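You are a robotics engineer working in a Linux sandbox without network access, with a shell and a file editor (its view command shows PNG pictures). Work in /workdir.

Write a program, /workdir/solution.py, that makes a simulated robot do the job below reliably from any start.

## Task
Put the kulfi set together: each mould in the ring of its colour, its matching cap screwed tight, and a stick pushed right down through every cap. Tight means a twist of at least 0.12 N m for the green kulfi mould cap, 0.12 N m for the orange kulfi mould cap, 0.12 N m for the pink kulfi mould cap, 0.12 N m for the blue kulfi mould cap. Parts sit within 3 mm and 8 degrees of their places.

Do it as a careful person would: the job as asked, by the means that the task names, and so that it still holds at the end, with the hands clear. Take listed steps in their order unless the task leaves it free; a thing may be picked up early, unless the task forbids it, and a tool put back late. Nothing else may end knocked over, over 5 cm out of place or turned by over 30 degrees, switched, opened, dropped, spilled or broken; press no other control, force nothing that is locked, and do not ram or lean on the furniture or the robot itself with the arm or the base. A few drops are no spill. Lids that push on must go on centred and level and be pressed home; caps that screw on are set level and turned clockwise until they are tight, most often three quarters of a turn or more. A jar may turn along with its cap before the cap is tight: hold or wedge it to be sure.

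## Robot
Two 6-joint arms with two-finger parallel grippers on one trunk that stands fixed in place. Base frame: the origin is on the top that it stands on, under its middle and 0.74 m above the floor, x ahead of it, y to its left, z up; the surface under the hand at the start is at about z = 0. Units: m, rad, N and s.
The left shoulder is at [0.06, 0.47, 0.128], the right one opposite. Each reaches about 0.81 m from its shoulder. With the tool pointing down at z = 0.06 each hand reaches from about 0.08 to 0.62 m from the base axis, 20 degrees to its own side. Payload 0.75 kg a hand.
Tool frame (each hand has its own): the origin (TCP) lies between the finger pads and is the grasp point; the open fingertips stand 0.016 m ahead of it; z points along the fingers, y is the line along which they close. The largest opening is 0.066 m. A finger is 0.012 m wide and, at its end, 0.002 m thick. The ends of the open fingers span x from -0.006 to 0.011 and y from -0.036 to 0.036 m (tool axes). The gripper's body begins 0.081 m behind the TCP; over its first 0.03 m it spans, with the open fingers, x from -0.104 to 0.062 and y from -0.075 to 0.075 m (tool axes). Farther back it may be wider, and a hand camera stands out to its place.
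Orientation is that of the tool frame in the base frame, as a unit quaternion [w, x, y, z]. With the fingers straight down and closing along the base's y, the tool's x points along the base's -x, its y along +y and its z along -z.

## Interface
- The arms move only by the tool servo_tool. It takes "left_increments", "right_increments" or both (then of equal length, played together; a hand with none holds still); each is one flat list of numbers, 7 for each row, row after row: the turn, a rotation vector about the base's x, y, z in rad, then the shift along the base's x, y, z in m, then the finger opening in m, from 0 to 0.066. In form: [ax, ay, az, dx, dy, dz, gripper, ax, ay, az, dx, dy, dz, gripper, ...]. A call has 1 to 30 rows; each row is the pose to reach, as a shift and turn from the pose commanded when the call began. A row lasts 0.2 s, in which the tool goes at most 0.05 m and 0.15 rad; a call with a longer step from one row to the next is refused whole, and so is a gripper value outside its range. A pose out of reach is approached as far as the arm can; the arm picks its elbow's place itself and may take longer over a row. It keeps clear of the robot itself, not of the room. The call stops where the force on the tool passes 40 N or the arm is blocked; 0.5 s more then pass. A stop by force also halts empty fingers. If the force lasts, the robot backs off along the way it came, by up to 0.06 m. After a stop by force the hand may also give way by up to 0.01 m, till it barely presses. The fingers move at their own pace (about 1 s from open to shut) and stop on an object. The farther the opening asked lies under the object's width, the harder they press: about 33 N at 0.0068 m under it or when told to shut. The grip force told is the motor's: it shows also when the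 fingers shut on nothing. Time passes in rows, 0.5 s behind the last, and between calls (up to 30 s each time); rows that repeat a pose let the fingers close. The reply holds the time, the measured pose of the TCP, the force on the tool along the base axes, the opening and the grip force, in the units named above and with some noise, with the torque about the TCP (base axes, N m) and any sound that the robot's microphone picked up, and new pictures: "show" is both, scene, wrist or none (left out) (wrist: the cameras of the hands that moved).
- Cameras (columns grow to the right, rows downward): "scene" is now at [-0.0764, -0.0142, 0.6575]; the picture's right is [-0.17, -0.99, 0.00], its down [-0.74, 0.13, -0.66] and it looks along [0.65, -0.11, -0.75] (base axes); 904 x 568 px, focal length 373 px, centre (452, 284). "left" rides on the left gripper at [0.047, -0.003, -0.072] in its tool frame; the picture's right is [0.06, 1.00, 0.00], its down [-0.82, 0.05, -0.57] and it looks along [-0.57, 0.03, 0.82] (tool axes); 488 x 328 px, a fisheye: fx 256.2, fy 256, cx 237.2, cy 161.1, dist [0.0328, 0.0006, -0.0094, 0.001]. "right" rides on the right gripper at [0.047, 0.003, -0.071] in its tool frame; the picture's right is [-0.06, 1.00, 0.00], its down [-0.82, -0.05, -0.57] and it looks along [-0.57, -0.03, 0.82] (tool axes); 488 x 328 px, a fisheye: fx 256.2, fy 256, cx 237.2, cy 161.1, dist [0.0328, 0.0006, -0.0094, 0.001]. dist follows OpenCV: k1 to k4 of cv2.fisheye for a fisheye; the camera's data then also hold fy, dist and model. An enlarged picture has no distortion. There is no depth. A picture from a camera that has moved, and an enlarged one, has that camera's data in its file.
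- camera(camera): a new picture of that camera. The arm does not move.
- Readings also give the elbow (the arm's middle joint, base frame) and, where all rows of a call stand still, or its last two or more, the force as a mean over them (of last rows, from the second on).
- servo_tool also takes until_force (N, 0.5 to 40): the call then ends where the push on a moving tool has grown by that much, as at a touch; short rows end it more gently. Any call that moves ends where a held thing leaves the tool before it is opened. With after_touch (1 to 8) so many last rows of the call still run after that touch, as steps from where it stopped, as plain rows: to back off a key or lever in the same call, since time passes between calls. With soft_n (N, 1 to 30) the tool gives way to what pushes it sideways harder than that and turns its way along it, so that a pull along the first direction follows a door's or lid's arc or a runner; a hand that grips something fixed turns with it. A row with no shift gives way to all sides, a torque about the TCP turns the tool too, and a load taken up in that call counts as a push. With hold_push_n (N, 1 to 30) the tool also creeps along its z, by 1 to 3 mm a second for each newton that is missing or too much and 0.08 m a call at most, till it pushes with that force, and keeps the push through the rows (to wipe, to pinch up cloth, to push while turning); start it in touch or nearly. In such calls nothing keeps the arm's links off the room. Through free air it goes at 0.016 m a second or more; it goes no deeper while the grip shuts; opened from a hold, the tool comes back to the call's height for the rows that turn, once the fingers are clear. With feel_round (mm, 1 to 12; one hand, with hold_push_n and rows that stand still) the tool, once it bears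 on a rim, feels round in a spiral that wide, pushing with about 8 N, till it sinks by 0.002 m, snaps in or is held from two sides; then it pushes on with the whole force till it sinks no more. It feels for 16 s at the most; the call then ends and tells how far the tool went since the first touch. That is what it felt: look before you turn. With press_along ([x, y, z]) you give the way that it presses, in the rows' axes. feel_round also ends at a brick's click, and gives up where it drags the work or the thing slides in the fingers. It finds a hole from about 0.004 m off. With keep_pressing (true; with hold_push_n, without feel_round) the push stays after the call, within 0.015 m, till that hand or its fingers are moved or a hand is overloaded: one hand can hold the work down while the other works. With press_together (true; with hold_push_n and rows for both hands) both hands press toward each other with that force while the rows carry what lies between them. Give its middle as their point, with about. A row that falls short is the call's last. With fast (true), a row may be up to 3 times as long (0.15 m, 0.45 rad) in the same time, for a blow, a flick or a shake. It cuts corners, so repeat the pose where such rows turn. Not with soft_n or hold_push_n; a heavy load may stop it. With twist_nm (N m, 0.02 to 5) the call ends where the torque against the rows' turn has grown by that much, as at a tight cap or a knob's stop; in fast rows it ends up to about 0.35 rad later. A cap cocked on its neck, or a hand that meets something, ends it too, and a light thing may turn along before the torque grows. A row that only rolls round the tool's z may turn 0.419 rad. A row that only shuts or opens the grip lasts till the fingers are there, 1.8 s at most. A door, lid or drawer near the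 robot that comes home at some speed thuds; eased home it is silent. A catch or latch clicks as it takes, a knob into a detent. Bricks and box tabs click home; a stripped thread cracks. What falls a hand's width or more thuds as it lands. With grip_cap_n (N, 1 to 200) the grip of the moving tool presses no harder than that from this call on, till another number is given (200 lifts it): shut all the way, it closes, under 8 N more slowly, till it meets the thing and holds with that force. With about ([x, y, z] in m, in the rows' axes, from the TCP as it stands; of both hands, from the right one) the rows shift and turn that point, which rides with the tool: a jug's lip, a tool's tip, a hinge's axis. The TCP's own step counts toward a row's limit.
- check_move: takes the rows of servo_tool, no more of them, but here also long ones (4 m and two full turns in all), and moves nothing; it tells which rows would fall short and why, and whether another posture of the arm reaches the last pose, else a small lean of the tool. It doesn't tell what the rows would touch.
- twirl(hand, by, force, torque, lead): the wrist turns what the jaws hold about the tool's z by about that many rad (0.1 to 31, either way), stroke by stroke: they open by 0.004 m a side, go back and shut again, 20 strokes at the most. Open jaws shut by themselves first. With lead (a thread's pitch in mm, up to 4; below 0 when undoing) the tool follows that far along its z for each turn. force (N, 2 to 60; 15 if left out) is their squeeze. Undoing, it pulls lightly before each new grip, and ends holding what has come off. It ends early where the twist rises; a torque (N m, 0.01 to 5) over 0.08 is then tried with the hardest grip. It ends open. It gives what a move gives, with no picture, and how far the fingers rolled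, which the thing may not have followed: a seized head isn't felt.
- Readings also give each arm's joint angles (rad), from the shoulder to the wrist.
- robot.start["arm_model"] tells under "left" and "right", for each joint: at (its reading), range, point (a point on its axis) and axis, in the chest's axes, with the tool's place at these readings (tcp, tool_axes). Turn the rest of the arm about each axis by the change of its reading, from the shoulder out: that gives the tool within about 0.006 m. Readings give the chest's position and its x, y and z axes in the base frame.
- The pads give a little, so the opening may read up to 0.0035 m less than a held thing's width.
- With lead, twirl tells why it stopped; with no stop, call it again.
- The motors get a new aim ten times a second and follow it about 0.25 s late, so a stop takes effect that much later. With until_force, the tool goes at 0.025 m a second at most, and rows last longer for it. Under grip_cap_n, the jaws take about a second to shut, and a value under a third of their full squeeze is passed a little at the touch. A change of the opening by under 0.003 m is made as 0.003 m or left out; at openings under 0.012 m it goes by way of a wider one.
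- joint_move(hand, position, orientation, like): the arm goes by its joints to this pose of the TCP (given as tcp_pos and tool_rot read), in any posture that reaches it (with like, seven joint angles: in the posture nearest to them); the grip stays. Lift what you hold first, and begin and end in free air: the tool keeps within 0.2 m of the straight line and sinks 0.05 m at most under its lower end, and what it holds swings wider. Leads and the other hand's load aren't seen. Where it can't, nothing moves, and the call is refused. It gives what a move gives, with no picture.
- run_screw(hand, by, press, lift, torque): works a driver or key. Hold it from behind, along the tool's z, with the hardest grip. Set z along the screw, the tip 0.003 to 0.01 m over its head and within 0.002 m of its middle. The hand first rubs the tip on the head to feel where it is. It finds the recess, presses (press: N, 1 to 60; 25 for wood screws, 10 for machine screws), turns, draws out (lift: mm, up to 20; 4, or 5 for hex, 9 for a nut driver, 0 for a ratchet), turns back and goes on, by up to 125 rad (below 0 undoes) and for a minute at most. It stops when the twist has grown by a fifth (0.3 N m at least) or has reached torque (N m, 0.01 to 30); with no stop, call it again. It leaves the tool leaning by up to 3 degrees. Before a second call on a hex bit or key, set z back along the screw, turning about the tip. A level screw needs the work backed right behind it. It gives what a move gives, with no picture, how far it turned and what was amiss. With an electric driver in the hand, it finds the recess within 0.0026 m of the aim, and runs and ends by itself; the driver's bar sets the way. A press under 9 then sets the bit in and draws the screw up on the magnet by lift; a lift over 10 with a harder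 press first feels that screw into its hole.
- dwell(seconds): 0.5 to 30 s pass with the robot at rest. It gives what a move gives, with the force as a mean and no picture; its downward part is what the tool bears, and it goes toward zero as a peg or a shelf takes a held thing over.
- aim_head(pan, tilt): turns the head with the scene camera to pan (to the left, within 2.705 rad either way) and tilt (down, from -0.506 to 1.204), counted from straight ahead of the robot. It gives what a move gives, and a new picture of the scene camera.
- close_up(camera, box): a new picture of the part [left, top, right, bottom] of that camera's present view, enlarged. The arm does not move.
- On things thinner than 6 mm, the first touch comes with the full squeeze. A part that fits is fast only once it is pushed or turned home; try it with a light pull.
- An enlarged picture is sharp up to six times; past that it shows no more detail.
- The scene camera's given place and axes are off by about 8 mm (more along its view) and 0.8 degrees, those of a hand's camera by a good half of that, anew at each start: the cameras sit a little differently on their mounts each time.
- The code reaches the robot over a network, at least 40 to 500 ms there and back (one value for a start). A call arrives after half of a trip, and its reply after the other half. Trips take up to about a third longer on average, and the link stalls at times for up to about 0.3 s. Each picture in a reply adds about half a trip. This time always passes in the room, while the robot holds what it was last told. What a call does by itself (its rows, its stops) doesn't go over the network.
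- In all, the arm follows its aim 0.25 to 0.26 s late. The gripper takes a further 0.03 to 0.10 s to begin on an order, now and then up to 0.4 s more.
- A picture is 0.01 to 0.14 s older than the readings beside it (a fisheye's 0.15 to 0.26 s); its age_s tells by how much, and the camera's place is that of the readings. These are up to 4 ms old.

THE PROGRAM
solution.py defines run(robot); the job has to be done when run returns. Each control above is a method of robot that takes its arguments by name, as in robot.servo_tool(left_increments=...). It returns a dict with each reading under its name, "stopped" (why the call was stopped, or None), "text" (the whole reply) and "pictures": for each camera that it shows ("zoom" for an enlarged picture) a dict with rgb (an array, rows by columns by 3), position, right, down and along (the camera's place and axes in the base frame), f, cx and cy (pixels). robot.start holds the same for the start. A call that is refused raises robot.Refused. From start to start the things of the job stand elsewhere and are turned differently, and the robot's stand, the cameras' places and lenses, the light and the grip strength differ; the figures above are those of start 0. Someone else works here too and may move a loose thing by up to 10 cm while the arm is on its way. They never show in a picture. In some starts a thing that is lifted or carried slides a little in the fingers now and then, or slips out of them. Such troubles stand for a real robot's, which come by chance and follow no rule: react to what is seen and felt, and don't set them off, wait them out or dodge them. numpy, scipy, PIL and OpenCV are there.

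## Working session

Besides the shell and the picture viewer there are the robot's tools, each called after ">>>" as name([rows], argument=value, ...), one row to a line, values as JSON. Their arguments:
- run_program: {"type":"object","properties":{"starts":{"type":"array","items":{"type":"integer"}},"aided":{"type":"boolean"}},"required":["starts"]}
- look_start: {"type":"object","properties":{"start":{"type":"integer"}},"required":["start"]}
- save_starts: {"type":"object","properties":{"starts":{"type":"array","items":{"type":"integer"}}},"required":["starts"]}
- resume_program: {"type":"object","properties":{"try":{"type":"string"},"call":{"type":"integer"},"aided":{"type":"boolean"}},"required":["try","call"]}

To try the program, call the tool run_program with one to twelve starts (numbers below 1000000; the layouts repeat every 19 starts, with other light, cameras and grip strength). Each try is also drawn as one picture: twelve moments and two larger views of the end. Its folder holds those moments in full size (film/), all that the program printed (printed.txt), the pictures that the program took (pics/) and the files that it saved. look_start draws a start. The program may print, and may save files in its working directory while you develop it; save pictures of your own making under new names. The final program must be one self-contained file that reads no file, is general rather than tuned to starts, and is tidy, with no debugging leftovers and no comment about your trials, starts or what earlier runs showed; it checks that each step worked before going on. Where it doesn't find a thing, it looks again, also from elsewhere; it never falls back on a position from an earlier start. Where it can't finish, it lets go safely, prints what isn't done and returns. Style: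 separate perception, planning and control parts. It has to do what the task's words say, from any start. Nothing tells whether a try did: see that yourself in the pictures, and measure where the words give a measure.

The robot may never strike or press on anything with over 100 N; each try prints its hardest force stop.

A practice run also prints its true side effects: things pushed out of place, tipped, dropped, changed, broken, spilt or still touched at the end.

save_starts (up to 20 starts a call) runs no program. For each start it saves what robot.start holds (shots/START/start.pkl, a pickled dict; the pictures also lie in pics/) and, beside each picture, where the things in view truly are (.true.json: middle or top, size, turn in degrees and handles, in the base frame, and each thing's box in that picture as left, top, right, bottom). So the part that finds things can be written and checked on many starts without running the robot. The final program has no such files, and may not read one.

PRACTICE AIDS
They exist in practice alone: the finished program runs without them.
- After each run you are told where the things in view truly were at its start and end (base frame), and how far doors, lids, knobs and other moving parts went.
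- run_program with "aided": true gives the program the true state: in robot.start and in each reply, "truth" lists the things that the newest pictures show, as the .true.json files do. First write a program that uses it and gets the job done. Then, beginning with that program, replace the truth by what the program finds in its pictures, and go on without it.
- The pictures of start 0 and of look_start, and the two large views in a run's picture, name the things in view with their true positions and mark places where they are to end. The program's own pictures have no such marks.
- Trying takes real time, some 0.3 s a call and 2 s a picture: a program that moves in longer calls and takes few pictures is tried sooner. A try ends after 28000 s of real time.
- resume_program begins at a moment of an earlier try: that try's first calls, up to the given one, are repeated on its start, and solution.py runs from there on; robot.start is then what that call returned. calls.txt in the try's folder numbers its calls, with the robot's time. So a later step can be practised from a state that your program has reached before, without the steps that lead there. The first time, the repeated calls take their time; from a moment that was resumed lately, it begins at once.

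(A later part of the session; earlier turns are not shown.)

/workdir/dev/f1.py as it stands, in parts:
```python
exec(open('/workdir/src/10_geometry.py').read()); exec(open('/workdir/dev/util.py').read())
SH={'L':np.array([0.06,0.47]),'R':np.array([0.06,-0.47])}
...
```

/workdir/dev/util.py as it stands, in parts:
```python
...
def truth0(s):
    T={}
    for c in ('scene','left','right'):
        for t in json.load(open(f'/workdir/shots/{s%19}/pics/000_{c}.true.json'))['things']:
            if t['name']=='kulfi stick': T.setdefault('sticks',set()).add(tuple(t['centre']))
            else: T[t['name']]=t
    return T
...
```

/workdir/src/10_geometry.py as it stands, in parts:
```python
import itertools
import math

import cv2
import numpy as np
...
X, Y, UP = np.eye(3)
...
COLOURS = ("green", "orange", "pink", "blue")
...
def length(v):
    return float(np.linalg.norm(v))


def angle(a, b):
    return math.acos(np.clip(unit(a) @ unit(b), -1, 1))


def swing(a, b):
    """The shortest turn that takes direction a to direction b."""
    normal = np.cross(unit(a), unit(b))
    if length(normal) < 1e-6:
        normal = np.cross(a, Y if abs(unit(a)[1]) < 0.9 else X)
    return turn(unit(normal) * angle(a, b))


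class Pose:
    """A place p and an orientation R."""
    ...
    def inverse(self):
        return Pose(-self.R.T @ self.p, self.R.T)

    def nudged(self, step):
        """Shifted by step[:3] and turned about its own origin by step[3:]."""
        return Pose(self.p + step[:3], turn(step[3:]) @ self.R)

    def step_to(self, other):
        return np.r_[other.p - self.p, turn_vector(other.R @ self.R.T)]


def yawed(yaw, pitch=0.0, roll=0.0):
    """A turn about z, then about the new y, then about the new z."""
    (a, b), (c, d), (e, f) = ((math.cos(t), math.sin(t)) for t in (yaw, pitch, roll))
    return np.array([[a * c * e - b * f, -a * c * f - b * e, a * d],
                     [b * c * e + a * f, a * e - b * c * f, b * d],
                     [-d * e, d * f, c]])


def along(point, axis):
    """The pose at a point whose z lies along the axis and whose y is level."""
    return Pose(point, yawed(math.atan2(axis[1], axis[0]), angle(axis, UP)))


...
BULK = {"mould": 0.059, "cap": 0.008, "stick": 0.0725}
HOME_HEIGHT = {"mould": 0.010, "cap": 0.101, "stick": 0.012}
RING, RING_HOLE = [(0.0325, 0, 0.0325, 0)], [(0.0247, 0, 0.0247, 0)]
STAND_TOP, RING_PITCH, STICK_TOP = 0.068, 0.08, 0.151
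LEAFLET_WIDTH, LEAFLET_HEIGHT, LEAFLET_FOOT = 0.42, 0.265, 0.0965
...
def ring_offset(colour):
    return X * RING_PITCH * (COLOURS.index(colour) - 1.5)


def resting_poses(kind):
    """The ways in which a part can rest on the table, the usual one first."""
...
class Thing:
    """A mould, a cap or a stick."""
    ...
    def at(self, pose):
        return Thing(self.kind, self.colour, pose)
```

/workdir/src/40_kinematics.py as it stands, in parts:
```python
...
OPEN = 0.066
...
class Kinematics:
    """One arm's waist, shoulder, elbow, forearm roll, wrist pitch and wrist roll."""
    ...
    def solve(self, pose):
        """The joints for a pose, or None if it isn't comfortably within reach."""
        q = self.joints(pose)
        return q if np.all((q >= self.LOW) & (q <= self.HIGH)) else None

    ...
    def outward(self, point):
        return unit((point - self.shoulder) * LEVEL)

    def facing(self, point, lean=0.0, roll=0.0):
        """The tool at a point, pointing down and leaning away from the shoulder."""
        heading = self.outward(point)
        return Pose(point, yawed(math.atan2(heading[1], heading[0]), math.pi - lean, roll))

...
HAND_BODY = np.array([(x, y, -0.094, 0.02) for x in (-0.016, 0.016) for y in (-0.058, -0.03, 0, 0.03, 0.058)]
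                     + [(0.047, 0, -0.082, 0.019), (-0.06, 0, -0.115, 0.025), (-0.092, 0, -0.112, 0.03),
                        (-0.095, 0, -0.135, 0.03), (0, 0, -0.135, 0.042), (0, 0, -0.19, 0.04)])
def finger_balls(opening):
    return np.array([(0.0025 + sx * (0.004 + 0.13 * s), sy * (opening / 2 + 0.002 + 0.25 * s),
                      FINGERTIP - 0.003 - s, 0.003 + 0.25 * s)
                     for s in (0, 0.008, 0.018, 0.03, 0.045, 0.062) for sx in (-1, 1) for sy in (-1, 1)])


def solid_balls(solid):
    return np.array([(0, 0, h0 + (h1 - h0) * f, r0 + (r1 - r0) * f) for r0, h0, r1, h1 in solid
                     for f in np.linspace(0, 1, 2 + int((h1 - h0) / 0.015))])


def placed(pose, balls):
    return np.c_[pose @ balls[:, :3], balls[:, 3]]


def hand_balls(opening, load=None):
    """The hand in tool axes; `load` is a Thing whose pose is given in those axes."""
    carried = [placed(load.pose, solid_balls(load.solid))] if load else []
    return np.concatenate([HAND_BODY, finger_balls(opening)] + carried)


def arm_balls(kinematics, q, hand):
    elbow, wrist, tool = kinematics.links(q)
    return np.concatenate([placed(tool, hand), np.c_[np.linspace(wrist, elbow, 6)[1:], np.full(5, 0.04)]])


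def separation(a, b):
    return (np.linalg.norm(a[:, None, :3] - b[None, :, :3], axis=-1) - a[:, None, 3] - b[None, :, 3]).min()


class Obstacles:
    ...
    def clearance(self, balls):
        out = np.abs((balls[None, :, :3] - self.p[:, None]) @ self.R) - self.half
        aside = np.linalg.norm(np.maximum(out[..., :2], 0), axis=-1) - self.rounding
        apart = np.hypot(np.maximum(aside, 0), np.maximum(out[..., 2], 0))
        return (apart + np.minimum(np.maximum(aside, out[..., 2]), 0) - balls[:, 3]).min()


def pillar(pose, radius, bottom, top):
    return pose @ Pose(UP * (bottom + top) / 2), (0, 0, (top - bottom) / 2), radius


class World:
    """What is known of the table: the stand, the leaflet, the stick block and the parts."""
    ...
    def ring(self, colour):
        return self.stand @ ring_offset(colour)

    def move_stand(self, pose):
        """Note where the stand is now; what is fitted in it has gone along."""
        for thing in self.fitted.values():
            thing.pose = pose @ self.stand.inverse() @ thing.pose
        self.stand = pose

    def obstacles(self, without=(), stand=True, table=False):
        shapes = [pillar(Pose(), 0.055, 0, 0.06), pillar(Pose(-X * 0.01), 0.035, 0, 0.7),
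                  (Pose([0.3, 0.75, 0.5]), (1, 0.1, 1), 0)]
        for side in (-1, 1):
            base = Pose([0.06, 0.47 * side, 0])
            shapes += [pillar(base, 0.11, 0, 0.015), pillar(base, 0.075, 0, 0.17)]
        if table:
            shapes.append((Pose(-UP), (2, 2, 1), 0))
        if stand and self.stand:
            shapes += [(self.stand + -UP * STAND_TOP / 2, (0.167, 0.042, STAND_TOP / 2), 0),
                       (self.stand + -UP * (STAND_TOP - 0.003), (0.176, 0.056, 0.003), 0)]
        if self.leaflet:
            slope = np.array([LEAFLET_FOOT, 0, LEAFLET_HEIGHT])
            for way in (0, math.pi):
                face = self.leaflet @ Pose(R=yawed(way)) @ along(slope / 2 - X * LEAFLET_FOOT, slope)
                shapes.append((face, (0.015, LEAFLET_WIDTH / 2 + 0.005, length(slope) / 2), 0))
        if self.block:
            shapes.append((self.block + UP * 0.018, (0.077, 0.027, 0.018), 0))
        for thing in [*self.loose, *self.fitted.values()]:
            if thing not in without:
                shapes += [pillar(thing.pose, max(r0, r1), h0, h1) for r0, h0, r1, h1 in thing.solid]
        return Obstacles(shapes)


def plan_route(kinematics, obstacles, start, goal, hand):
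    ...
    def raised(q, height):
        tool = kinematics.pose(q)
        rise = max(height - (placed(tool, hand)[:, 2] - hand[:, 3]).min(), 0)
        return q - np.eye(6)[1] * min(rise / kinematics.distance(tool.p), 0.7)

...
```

```bash
cd /workdir; python - <<'E'
p='src/40_kinematics.py'; s=open(p).read()
a=s.index('def hand_balls'); b=s.index('def arm_balls')
s=s[:a]+'''def hand_balls(opening, load=None):
    """The hand in tool axes; `load` is a Thing whose pose is given in those axes."""
    carried = [placed(load.pose, solid_balls(load.solid))] if load else []
    return np.concatenate([HAND_BODY, finger_balls(opening)] + carried)


def lowest(balls):
    return (balls[:, 2] - balls[:, 3]).min()


'''+s[b:]
s=s.replace("(placed(tool, hand)[:, 2] - hand[:, 3]).min()","lowest(placed(tool, hand))")
s=s.replace('''    def move_stand(self, pose):''','''    def home(self, kind, colour):
        """The pose of a part in the finished set."""
        return Pose(self.ring(colour) + UP * (HOME_HEIGHT[kind] - STAND_TOP))

    def move_stand(self, pose):''')
s=s.replace('''    def obstacles(self, without=(), stand=True, table=False):
        shapes = [pillar(Pose(), 0.055, 0, 0.06), pillar(Pose(-X * 0.01), 0.035, 0, 0.7),
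                  (Pose([0.3, 0.75, 0.5]), (1, 0.1, 1), 0)]
''','''    def obstacles(self, without=(), table=False, balls=()):
        shapes = [pillar(Pose(), 0.055, 0, 0.06), pillar(Pose(-X * 0.01), 0.035, 0, 0.7),
                  (Pose([0.3, 0.75, 0.5]), (1, 0.1, 1), 0)]
        shapes += [pillar(Pose(ball[:3]), ball[3], -ball[3], ball[3]) for ball in balls]
''')
s=s.replace("if stand and self.stand:","if self.stand:")
open(p,'w').write(s)

p='src/10_geometry.py'; s=open(p).read()
s=s.replace("import math\n","import math\nfrom collections import namedtuple\n")
open(p,'w').write(s)
E
cat > src/50_plans.py <<'E'


# ======================================================================================
# Planning: where to look, grasp, hand over and put down
# ======================================================================================

# The fingers' opening before the grasp and on the part, how far off the hand first looks at
# it, and how far above its home it has to be to pass into it.
Handling = namedtuple("Handling", "opening width standoff entry")
HANDLING = {"mould": Handling(OPEN, 0.043, 0.095, 0.07), "cap": Handling(OPEN, 0.051, 0.07, 0.02),
            "stick": Handling(0.026, 0.005, 0.055, 0.12)}
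SCREWING_REACH = 0.558
MEETING = np.array([0.24, 0, 0.32])
Reach = namedtuple("Reach", "cost tool")


def plan_calibration(kinematics, world):
    """Joint poses, varied in lean and roll, from which the hand's camera sees the rings."""
    rings = sorted((world.ring(c) for c in COLOURS), key=kinematics.distance)
    target, obstacles, poses = (rings[0] + 2 * rings[1]) / 3, world.obstacles(), []
    for roll, least_lean in ((-2.7, 0), (-1.4, 0.7), (0, 0), (1.4, 0.5), (2.7, 0.3)):
        for lean, distance in itertools.product(np.arange(least_lean, 1.2, 0.1), (0.13, 0.16, 0.19, 0.22)):
            q = kinematics.solve(kinematics.facing(target, lean, roll) @ Pose([0.01, 0, -distance]))
            if q is not None and obstacles.clearance(arm_balls(kinematics, q, hand_balls(OPEN))) > 0.04:
                poses.append(q)
                break
    return poses


def grasp_height(kind, from_top):
    return {"mould": (0.057, 0.087), "cap": (0.006, 0.0085), "stick": (0.0725, 0.125)}[kind][from_top]


def held(thing, lean):
    """The part as it sits in the hand (tool axes); at lean 0 the tool points straight at its top."""
    from_top = math.cos(lean) > 0.6
    depth = {"mould": 0, "cap": 0.011, "stick": 0.008 if from_top else 0.014}[thing.kind]
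    pad = Pose([0.001 if thing.kind == "cap" else 0.0025, 0, depth], yawed(0, math.pi + lean))
    return thing.at(pad @ Pose(-UP * grasp_height(thing.kind, from_top)))


def held_from_top(load):
    return load.pose.axis[2] < -0.6


def backed(tool, distance):
    return tool + -distance * tool.axis


def tool_poses(pose, load, count):
    """Poses of the tool, all round the part's axis, that have the held part at this pose."""
    upright = along(pose.p, pose.axis)
    return [upright @ Pose(R=yawed(spin)) @ load.pose.inverse() for spin in np.arange(count) * 2 * math.pi / count]


def strain(q):
    """How awkward a posture is."""
    near_limit = np.maximum(0.15 - np.minimum(q - Kinematics.LOW, Kinematics.HIGH - q), 0)
    return 0.15 * abs(q[5]) + 0.6 * abs(q[3]) + 6 * near_limit.sum()


def plan_reach(kinematics, obstacles, pose, load, rise):
    """The best Reach for having a held part at a pose, or None.

    The hand also has to be able to back off from there, and to rise by so much.
    """
    handling, best = HANDLING[load.kind], None
    hand = hand_balls(handling.opening)
    for tool in tool_poses(pose, load, 36):
        joints = [kinematics.solve(tool)]
        if joints[0] is None or lowest(placed(tool, hand)) < -0.002 or lowest(placed(tool, HAND_BODY)) < 0.012:
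            continue
        joints += [kinematics.solve(backed(tool, handling.standoff)), kinematics.solve(tool + UP * rise)]
        if all(q is not None and abs(q[5] - joints[0][5]) < 1 for q in joints):
            clear = min(obstacles.clearance(arm_balls(kinematics, q, hand)) for q in joints)
            cost = max(strain(q) for q in joints) + 100 * max(0.025 - clear, 0)
            if clear > 0.006 and (best is None or cost < best.cost):
                best = Reach(cost, tool)
    return best


def plan_fitting(kinematics, world, load, colour):
    """The best Reach for putting a held part into the set at a ring, or None."""
    home, slant = world.home(load.kind, colour), angle(load.pose.axis, -UP)
    if load.kind == "cap":
        possible = slant < 0.1 and kinematics.distance(home.p) < SCREWING_REACH + 0.008
        return Reach(10 * kinematics.distance(home.p), kinematics.facing(home.p)) if possible else None
    if slant > 0.85 or (load.kind == "stick" and load.pose.p[0] > 0.036):
        return None
    there = [thing for (_, ring), thing in world.fitted.items() if ring == colour]
    reach = plan_reach(kinematics, world.obstacles(there), home, load, HANDLING[load.kind].entry + 0.005)
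    return reach and Reach(reach.cost + 4 * slant, reach.tool)


def plan_taking(kinematics, world, thing, colour):
    """The cost of the best way for a hand to hold a part so as to fit it, and that hold; or None."""
    options = []
    for lean in np.radians([0, 10, -10, 20, -20, 30, -30]):
        reach = plan_fitting(kinematics, world, held(thing, lean), colour)
        if reach:
            options.append((reach.cost, held(thing, lean)))
    return min(options, key=lambda option: option[0], default=None)


def grasps(kinematics, world, thing):
    """The ways for a hand to take a resting part: (Reach, hold), least leaning first."""
    obstacles = world.obstacles([thing])
    square = math.pi / 2 * round(angle(thing.pose.axis, UP) / (math.pi / 2))
    most = 21 if thing.kind == "stick" and thing.lying else 46
    for lean in np.radians([a for a in (0, 10, -10, 20, -20, 30, -30, 45, -45) if abs(a) < most]):
        for way in (1, -1) if thing.lying else (1,):
            load = held(thing, way * (square + lean))
            reach = plan_reach(kinematics, obstacles, thing.pose, load, 0.045)
            if reach:
                yield Reach(reach.cost + 3 * abs(lean), reach.tool), load


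Pick = namedtuple("Pick", "cost arm tool load")


def plan_pick(arms, world, thing, colour):
    """The best Pick from which a part gets to its ring, at once or by a handover; or None."""
    picks = []
    for arm, other in (arms, arms[::-1]):
        taking = None if thing.pose.axis[2] > 0.6 else plan_taking(other.kinematics, world, thing, colour)
        for reach, load in grasps(arm.kinematics, world, thing):
            if held_from_top(load):
                fitting = plan_fitting(arm.kinematics, world, load, colour)
                picks += [Pick(reach.cost + fitting.cost, arm, reach.tool, load)] if fitting else []
            elif taking:
                picks.append(Pick(reach.cost + taking[0] + 3, arm, reach.tool, load))
    return min(picks, key=lambda pick: pick.cost, default=None)


def free_spots(world, thing):
    """Clear places on the table between the arms, the roomiest and most central first."""
    obstacles, spots = world.obstacles([thing]), []
    for x, y in itertools.product(np.arange(0.06, 0.45, 0.02), np.arange(-0.26, 0.27, 0.02)):
        room = obstacles.clearance(np.array([[x, y, 0.03, 0.026], [x, y, 0.11, 0.05]]))
        if room > 0.015:
            spots.append((abs(y) + 0.3 * x - 3 * min(room, 0.06), np.array([x, y, 0])))
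    return [spot for _, spot in sorted(spots, key=lambda entry: entry[0])]


def plan_relay(arms, arm, world, thing, loads, colour):
    """Where one hand can put a part down so that it gets on to its ring from there.

    Tries the holds in turn; returns the hold and the tool's pose for putting down, or None.
    """
    obstacles = world.obstacles([thing])
    for load in loads:
        rests = [pose for pose in resting_poses(thing.kind) if abs(pose.axis[2] + load.pose.axis[2]) < 0.45]
        for spot, rest in itertools.product(free_spots(world, thing), rests[:3]):
            reach = plan_reach(arm.kinematics, obstacles, rest + spot, load, 0.045)
            if reach and reach.cost < 2.5:
                there, thing.pose = thing.pose, rest + spot
                onward = plan_pick(arms, world, thing, colour)
                thing.pose = there
                if onward:
                    return load, reach.tool
    return None


def plan_handover(giver, taker, world, given, taken):
    """Poses of the two tools at which one hand can take a part from the other, or None."""
    obstacles, handling, best = world.obstacles(table=True), HANDLING[given.kind], (np.inf, None)

    def postures(kinematics, pose, load, opening):
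        for tool in tool_poses(pose, load, 24):
            near, far = kinematics.solve(tool), kinematics.solve(backed(tool, handling.standoff))
            if near is not None and far is not None and np.abs(near - far).max() < 0.8 and min(near[4], far[4]) > 0.35:
                balls = arm_balls(kinematics, near, hand_balls(opening))
                if obstacles.clearance(balls) > 0.03:
                    yield strain(near), tool, balls

    for tilt in np.radians([0, 20, -20, 45, -45]):
        axis = Y * taker.side * math.cos(tilt) + UP * math.sin(tilt)
        pose = along(MEETING - axis * BULK[given.kind], axis)
        for gives, takes in itertools.product(postures(giver, pose, given, handling.opening),
                                              list(postures(taker, pose, taken, handling.opening))):
            apart = separation(gives[2], takes[2])
            cost = gives[0] + takes[0] + 200 * max(0.035 - apart, 0)
            if apart > 0.008 and cost < best[0]:
                best = cost, (gives[1], takes[1])
    return best[1]
E
cat > dev/w.py <<'E'
import time
for f in sorted(__import__('glob').glob('/workdir/src/*.py'))+['/workdir/dev/util.py']: exec(open(f).read())
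class FakeArm:
    def __init__(s,n): s.name=n; s.kinematics=Kinematics(1 if n=='left' else -1)
ARMS=[FakeArm('left'),FakeArm('right')]
def world_of(s):
    T=truth0(s); w=World(); st=T['kulfi stand']; w.stand=Pose([*st['centre'][:2],0.068],yawed(math.radians(st['yaw'])))
    if 'leaflet' in T: w.leaflet=Pose([*T['leaflet']['centre'][:2],0],yawed(math.radians(T['leaflet']['yaw']+90)))
    else: w.leaflet=Pose([st['centre'][0]+0.22,st['centre'][1],0])
    for c in COLOURS:
        w.loose.append(Thing('mould',c,resting_poses('mould')[0]+np.r_[T[f'{c} kulfi mould']['centre'][:2],0]))
        w.loose.append(Thing('cap',c,Pose(np.r_[T[f'{c} kulfi mould cap']['centre'][:2],0])))
    feet=np.array([np.r_[p[:2],0] for p in T['sticks']])
    for f in feet: w.loose.append(Thing('stick','wood',Pose(f+UP*0.006)))
    row=np.linalg.svd(feet-feet.mean(0))[2][0]; w.block=Pose(feet.mean(0),yawed(math.atan2(row[1],row[0])))
    return w
def lean(load): a=load.pose.axis; return round(math.degrees(math.atan2(-a[0],-a[2])))
E
cat > dev/f2.py <<'E'
exec(open('/workdir/dev/w.py').read())
for s in map(int,sys.argv[1:]):
    w=world_of(s); t0=time.time(); out=[]
    far=max(COLOURS,key=lambda c:min(a.kinematics.distance(w.ring(c)) for a in ARMS)); K=min(ARMS,key=lambda a:a.kinematics.distance(w.ring(far))).kinematics
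    ex=K.distance(w.ring(far))-SCREWING_REACH
    if ex>0: w.move_stand(w.stand+-K.outward(w.ring(far))*(ex+0.004)); out.append('drag%d'%(ex*1e3))
    for kind in ('mould','cap','stick'):
        for c in COLOURS:
            if kind=='stick':
                ps=[(plan_pick(ARMS,w,t,c),t) for t in w.loose if t.kind=='stick']; ps=[x for x in ps if x[0]]
                if not ps: out.append('STICKFAIL'); continue
                p,t=min(ps,key=lambda x:x[0].cost)
            else:
                t=next(x for x in w.loose if x.kind==kind and x.colour==c); p=plan_pick(ARMS,w,t,c)
            d=f'{c[0]}{kind[0]}:'
            if not p:
                for a in sorted(ARMS,key=lambda a:a.kinematics.distance(t.middle)):
                    r=plan_relay(ARMS,a,w,t,[l for _,l in grasps(a.kinematics,w,t)],c)
                    if r: break
                if not r: out.append(d+'FAIL'); continue
                t.pose=r[1]@r[0].pose; d+=f'relay{a.name[0]}{lean(r[0])}({t.pose.p[0]:.2f},{t.pose.p[1]:.2f})'; p=plan_pick(ARMS,w,t,c)
            d+=f'{p.arm.name[0].upper()}{lean(p.load)}'
            if not held_from_top(p.load):
                o=ARMS[1-ARMS.index(p.arm)]; l=plan_taking(o.kinematics,w,t,c)[1]; h=plan_handover(p.arm.kinematics,o.kinematics,w,p.load,l)
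                d+=f'>{lean(l)}'+('' if h else 'NOHAND')
            out.append(d+f'[{p.cost:.1f}]'); w.loose.remove(t); t.pose=w.home(kind,c); w.fitted[kind,c]=t
    print(s,*out,round(time.time()-t0),flush=True)
E
(python dev/f2.py 0 1 2 3 4 5 6 7 8 > /tmp/a.txt 2>&1 & python dev/f2.py 9 10 11 12 13 14 15 16 17 18 > /tmp/b.txt 2>&1; wait); cat /tmp/a.txt /tmp/b.txt
```

```text
Still running in the background as job /tmp/bash_jobs.1000/a26113f821a4 (pid 2676).
```

```bash
cat /tmp/a.txt /tmp/b.txt
```

```text
0 gm:relayr180(0.12,0.08)L180>0[4.2] om:L180>0[4.2] pm:L180>10[5.0] bm:R180>0[4.3] gc:relayl0(0.12,0.10)R0[4.6] oc:R0[4.8] pc:R0[5.5] bc:L0[4.7] gs:R0[0.3] os:R0[0.4] ps:L-20[3.4] bs:L10[1.2] 19
1 gm:R180>30[6.3] om:L180>0[4.2] pm:L180>10[5.1] bm:R180>0[4.2] gc:relayl0(0.12,0.10)R0[4.7] oc:R0[5.0] pc:relayr0(0.12,0.10)L0[5.1] bc:L0[4.5] gs:R0[0.2] os:R10[1.2] ps:L10[1.3] bs:L10[1.9] 16
2 gm:R180>0[4.4] om:L180>20[5.8] pm:L180>0[4.2] bm:relayr180(0.10,-0.12)L-170>0[4.7] gc:L0[4.9] oc:relayr0(0.10,-0.10)L0[5.8] pc:R0[5.1] bc:relayl0(0.10,-0.10)R0[4.5] gs:L10[1.4] os:L-20[3.4] ps:R10[1.3] bs:R0[0.0] 21
3 gm:R170>0[5.4] om:L180>10[5.2] pm:L180>0[4.2] bm:relayr180(0.14,-0.00)L180>0[4.2] gc:L0[5.0] oc:relayr0(0.14,-0.00)L0[5.7] pc:R0[5.1] bc:relayl0(0.14,-0.00)R0[4.5] gs:L10[1.4] os:L-20[3.4] ps:R10[1.3] bs:R0[0.0] 19
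4 gm:R180>0[4.7] om:L180>10[5.0] pm:L180>0[4.2] bm:relayr180(0.10,-0.12)L-170>0[4.8] gc:L0[5.3] oc:R0[5.4] pc:R0[5.0] bc:relayl0(0.10,-0.10)R0[4.6] gs:L10[1.4] os:R-20[3.4] ps:R10[1.4] bs:R0[0.0] 20
5 gm:R180>0[4.3] om:L180>10[5.0] pm:L180>0[4.2] bm:R180>30[6.5] gc:L0[4.3] oc:relayr0(0.12,-0.10)L0[5.4] pc:R0[5.0] bc:relayl0(0.12,-0.10)R0[4.3] gs:L0[0.4] os:L0[1.2] ps:R10[1.4] bs:R-20[3.3] 20
6 drag27 gm:relayr180(0.28,0.04)L180>0[4.2] om:L180>0[4.3] pm:L180>0[4.2] bm:R180>30[6.4] gc:relayl0(0.14,0.08)R0[3.3] oc:relayr-10(0.14,0.08)R0[4.0] pc:R0[4.8] bc:relayl0(0.14,0.08)R0[5.5] gs:R0[0.4] os:R0[0.4] ps:R0[0.5] bs:R-20[3.0] 25
7 gm:R180>0[4.4] om:L180>10[5.3] pm:L180>0[4.2] bm:relayr-170(0.14,0.04)L180>0[4.2] gc:L0[5.0] oc:R0[5.4] pc:R0[4.8] bc:relayl0(0.14,0.04)R0[4.1] gs:L10[1.3] os:R-20[3.2] ps:R0[0.5] bs:R0[0.0] 18
9 gm:R180>10[5.2] om:L180>0[4.2] pm:L180>0[4.2] bm:relayr180(0.16,-0.00)L180>0[4.2] gc:L0[5.5] oc:R0[4.9] pc:R0[4.2] bc:relayl0(0.16,-0.00)R0[3.6] gs:R-20[3.3] os:R10[1.4] ps:R0[0.4] bs:R0[0.0] 16
10 gm:R180>0[4.3] om:L180>0[4.2] pm:L180>0[4.2] bm:relayr180(0.12,0.04)L180>0[4.4] gc:L0[5.2] oc:R0[5.5] pc:R0[3.9] bc:relayl0(0.14,0.08)R0[3.3] gs:L10[1.8] os:R0[0.3] ps:R0[0.3] bs:R0[0.0] 17
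11 gm:R180>10[5.1] om:L180>0[4.6] pm:L180>0[4.2] bm:relayr180(0.12,0.08)L180>0[4.3] gc:L0[5.6] oc:R0[5.0] pc:R0[4.3] bc:relayl0(0.12,0.10)R0[4.1] gs:L-20[3.4] os:R10[1.3] ps:R0[0.4] bs:R0[0.0] 19
12 gm:R180>0[4.3] om:L180>10[5.3] pm:L180>0[4.2] bm:R170>30[7.5] gc:L0[4.1] oc:R0[5.5] pc:R0[4.7] bc:relayl10(0.06,-0.14)R0[4.1] gs:L0[0.4] os:L0[0.9] ps:R0[0.9] bs:R0[0.1] 45
13 gm:R180>0[4.3] om:L180>0[4.5] pm:L180>0[4.2] bm:relayr180(0.10,-0.00)L180>0[6.5] gc:L0[4.8] oc:R0[5.2] pc:R0[4.7] bc:relayl0(0.10,0.10)R0[4.6] gs:L0[0.9] os:R10[1.6] ps:R0[0.3] bs:R0[0.0] 21
14 drag15 gm:R180>10[5.1] om:L180>0[4.2] pm:L180>0[4.2] bm:relayr180(0.12,-0.00)L180>0[5.0] gc:L0[5.6] oc:R0[5.3] pc:R0[4.6] bc:relayl0(0.12,-0.00)R0[5.5] gs:L-20[3.6] os:R10[2.0] ps:R0[0.4] bs:R0[0.0] 21
15 gm:R160>0[6.3] om:L170>0[5.2] pm:L160>0[5.8] bm:relayr180(0.10,0.08)L180>0[4.2] gc:L0[5.1] oc:R0[4.8] pc:R0[5.0] bc:relayl0(0.16,-0.00)R0[3.5] gs:L10[2.5] os:R0[0.7] ps:R0[0.4] bs:R0[0.0] 18
16 gm:R180>0[4.3] om:L180>10[5.8] pm:L180>0[4.2] bm:relayr180(0.14,-0.00)L180>0[4.2] gc:L0[5.1] oc:R0[5.5] pc:R0[6.1] bc:relayl0(0.14,-0.00)R0[4.3] gs:L10[1.4] os:R-20[3.3] ps:R0[0.7] bs:R0[0.0] 16
17 drag0 gm:R180>0[4.5] om:L180>10[5.3] pm:L180>0[4.2] bm:relayr180(0.14,0.06)L180>0[4.2] gc:L0[5.3] oc:R0[6.0] pc:R0[6.5] bc:relayl0(0.14,0.06)R0[4.2] gs:L-10[3.4] os:R-20[3.5] ps:R0[0.8] bs:R0[0.0] 16
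18 gm:R180>0[4.3] om:L180>0[4.3] pm:L180>0[4.2] bm:relayr180(0.38,-0.02)L-170>0[6.2] gc:L0[4.7] oc:R0[5.3] pc:R0[4.4] bc:relayl0(0.10,0.10)R0[3.9] gs:L0[0.5] os:R10[1.3] ps:R0[0.3] bs:R0[0.0] 22
```

```bash
kill -- -$(cat /tmp/bash_jobs.1000/a26113f821a4/pid); cd /workdir; python - <<'E'
p='src/50_plans.py'; s=open(p).read()
a=s.index('def plan_relay'); b=s.index('def plan_handover')
s=s[:a]+'''def plan_relay(arms, arm, world, thing, loads, colour):
    """A hold, and the pose in which to put the part down, so that it gets on to its ring; or None."""
    obstacles, best = world.obstacles([thing]), (np.inf, None)
    for tried, spot in enumerate(free_spots(world, thing)[:50]):
        options = ((plan_reach(arm.kinematics, obstacles, rest + spot, load, LIFT), load, rest + spot) for load in loads
                   for rest in resting_poses(thing.kind)[:4] if abs(rest.axis[2] + load.pose.axis[2]) < 0.45)
        reach, load, rest = next((option for option in options if option[0]), (None,) * 3)
        onward = reach and plan_pick(arms, world.without(thing), thing.at(rest), colour)
        if onward:
            cost = reach.cost + onward.cost + 2 * (load is not loads[0]) + 0.1 * tried
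            best = min(best, (cost, (load, rest)), key=lambda entry: entry[0])
        if best[1] and tried >= 4:
            break
    return best[1]


def plan_drag(arms, world, origin):
    """A ring and a pull on it that bring all rings within reach for screwing; or None.

    The stand stays close to its `origin` and clear of the other things.
    """
    offsets = np.array([ring_offset(colour) for colour in COLOURS])
    outline = np.array([(x, y, -0.04, 0.012) for x in np.linspace(-0.17, 0.17, 18) for y in (-0.05, 0.05)])

    def excess(stand):
        return max(min(arm.kinematics.distance(ring) for arm in arms) for ring in stand @ offsets) - SCREWING_REACH

    around, best = world.obstacles(world.fitted.values(), stand=False), (20 * excess(world.stand), None)
    empty = [colour for colour in COLOURS if ("mould", colour) not in world.fitted]
    for colour, heading in itertools.product(empty, np.radians(np.arange(0, 360, 10))):
        stand, step = world.stand, yawed(heading)[:, 0] * 0.004
        for count in range(1, 20):
            lever = stand.R @ ring_offset(colour)
            spin = np.cross(lever, step) / (STAND_GYRATION ** 2 + lever @ lever)
            stand = stand.nudged(np.r_[step - np.cross(spin, lever), spin])
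            moved = origin.step_to(stand)
            if length(moved[:3]) > 0.04 or abs(moved[5]) > 0.38 or around.clearance(placed(stand, outline)) < 0.002:
                break
            cost = 20 * max(excess(stand) + 0.004, 0) + length(moved[:3]) + 0.1 * abs(moved[5])
            best = min(best, (cost, (colour, step * count)), key=lambda entry: entry[0])
    return best[1]


'''+s[b:]
s=s.replace("plan_reach(kinematics, obstacles, thing.pose, load, 0.045)","plan_reach(kinematics, obstacles, thing.pose, load, LIFT)")
s=s.replace("SCREWING_REACH = 0.558\n","LIFT, SCREWING_REACH = 0.045, 0.558\n")
s=s.replace('''def tool_poses(''','''def aligned(tool, load, pose):
    """The tool, turned and shifted as little as it takes to have the held part at a pose."""
    R = swing(tool.R @ load.pose.axis, pose.axis) @ tool.R
    return Pose(pose.p - R @ load.pose.p, R)


def tool_poses(''')
open(p,'w').write(s)
p='src/40_kinematics.py'; s=open(p).read()
s=s.replace("def obstacles(self, without=(), table=False, balls=()):","def obstacles(self, without=(), stand=True, table=False, balls=()):").replace("        if self.stand:","        if stand and self.stand:")
s=s.replace('''    def obstacles(self''','''    def without(self, thing):
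        rest = copy.copy(self)
        rest.loose = [other for other in self.loose if other is not thing]
        return rest

    def obstacles(self''')
open(p,'w').write(s)
p='src/10_geometry.py'; s=open(p).read()
s=s.replace("import itertools\n","import copy\nimport itertools\n").replace("STAND_TOP, RING_PITCH, STICK_TOP = 0.068, 0.08, 0.151","STAND_TOP, STAND_GYRATION, RING_PITCH, STICK_TOP = 0.068, 0.11, 0.08, 0.151")
open(p,'w').write(s)
p='dev/f2.py'; s=open(p).read()
a=s.index("    far=max"); b=s.index("    for kind")
s=s[:a]+'''    o=w.stand
    for _ in range(3):
        dr=plan_drag(ARMS,w,o)
        if not dr: break
        st=w.stand; step=dr[1]/10
        for i in range(10):
            lever=st.R@ring_offset(dr[0]); spin=np.cross(lever,step)/(STAND_GYRATION**2+lever@lever); st=st.nudged(np.r_[step-np.cross(spin,lever),spin])
        w.move_stand(st); out.append(f'drag {dr[0]} {dr[1][:2].round(3)} moved {o.step_to(st)[[0,1,5]].round(3)} {[round(min(a.kinematics.distance(w.ring(c)) for a in ARMS),3) for c in COLOURS]}')
'''+s[b:]
s=s.replace("t.pose=r[1]@r[0].pose","t.pose=r[1]")
open(p,'w').write(s)
E
(timeout 400 python dev/f2.py 8 3 12 > /tmp/a.txt 2>&1 & timeout 400 python dev/f2.py 6 14 17 18 > /tmp/b.txt 2>&1; wait); cat /tmp/a.txt /tmp/b.txt
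```

```text
8 drag green [-0.059  0.01 ] moved [-0.027  0.004  0.271] [0.552, 0.55, 0.488, 0.432] gm:R180>10[5.0] om:L180>10[5.1] pm:L180>0[4.2] bm:relayr180(0.14,0.02)L180>0[4.2] gc:L0[5.5] oc:R0[5.5] pc:R0[4.9] bc:relayl0(0.14,0.06)R0[4.3] gs:L-20[3.4] os:R-20[3.5] ps:R10[1.3] bs:R0[0.0] 31
3 gm:R170>0[5.4] om:L180>10[5.2] pm:L180>0[4.2] bm:relayr180(0.14,-0.00)L180>0[4.2] gc:L0[5.0] oc:relayr0(0.14,-0.00)L0[5.7] pc:R0[5.1] bc:relayl0(0.14,-0.00)R0[4.5] gs:L10[1.4] os:L-20[3.4] ps:R10[1.3] bs:R0[0.0] 34
12 gm:R180>0[4.3] om:L180>10[5.3] pm:L180>0[4.2] bm:R170>30[7.5] gc:L0[4.1] oc:R0[5.5] pc:R0[4.7] bc:relayl20(0.06,-0.16)R0[4.1] gs:L0[0.4] os:L0[0.9] ps:R0[0.9] bs:R0[0.1] 22
6 drag orange [-0.028 -0.023] moved [-0.026 -0.024 -0.044] [0.322, 0.397, 0.474, 0.552] gm:relayr180(0.28,-0.00)L180>0[4.3] om:L180>0[4.3] pm:L180>0[4.2] bm:R180>30[6.4] gc:relayl0(0.14,0.08)R0[3.2] oc:relayr-10(0.14,0.08)R0[4.0] pc:R0[4.8] bc:relayl0(0.14,0.08)R0[5.5] gs:R0[0.4] os:R0[0.4] ps:R0[0.4] bs:R-20[3.0] 36
14 drag green [-0.013  0.015] moved [-0.005  0.014  0.065] [0.554, 0.527, 0.462, 0.403] gm:R180>10[5.1] om:L180>0[4.2] pm:L180>0[4.2] bm:relayr180(0.12,-0.06)L180>0[4.4] gc:L0[5.6] oc:R0[5.3] pc:R0[4.6] bc:relayl0(0.12,-0.06)R0[4.7] gs:L-20[3.6] os:R10[2.1] ps:R0[0.4] bs:R0[0.0] 31
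17 drag green [-0.001 -0.008] moved [-0.001 -0.008  0.   ] [0.533, 0.552, 0.481, 0.413] gm:R180>0[4.9] om:L180>10[5.3] pm:L180>0[4.2] bm:relayr180(0.14,0.06)L180>0[4.2] gc:L0[5.3] oc:R0[6.0] pc:R0[6.5] bc:relayl0(0.14,0.06)R0[4.1] gs:L-20[3.4] os:R-20[3.5] ps:R0[0.6] bs:R0[0.0] 31
18 gm:R180>0[4.3] om:L180>0[4.3] pm:L180>0[4.2] bm:relayr-150(0.08,0.20)L180>0[4.2] gc:L0[4.7] oc:R0[5.3] pc:R0[4.4] bc:relayl0(0.10,0.10)R0[3.9] gs:L0[0.5] os:R10[1.3] ps:R0[0.3] bs:R0[0.0] 37
```

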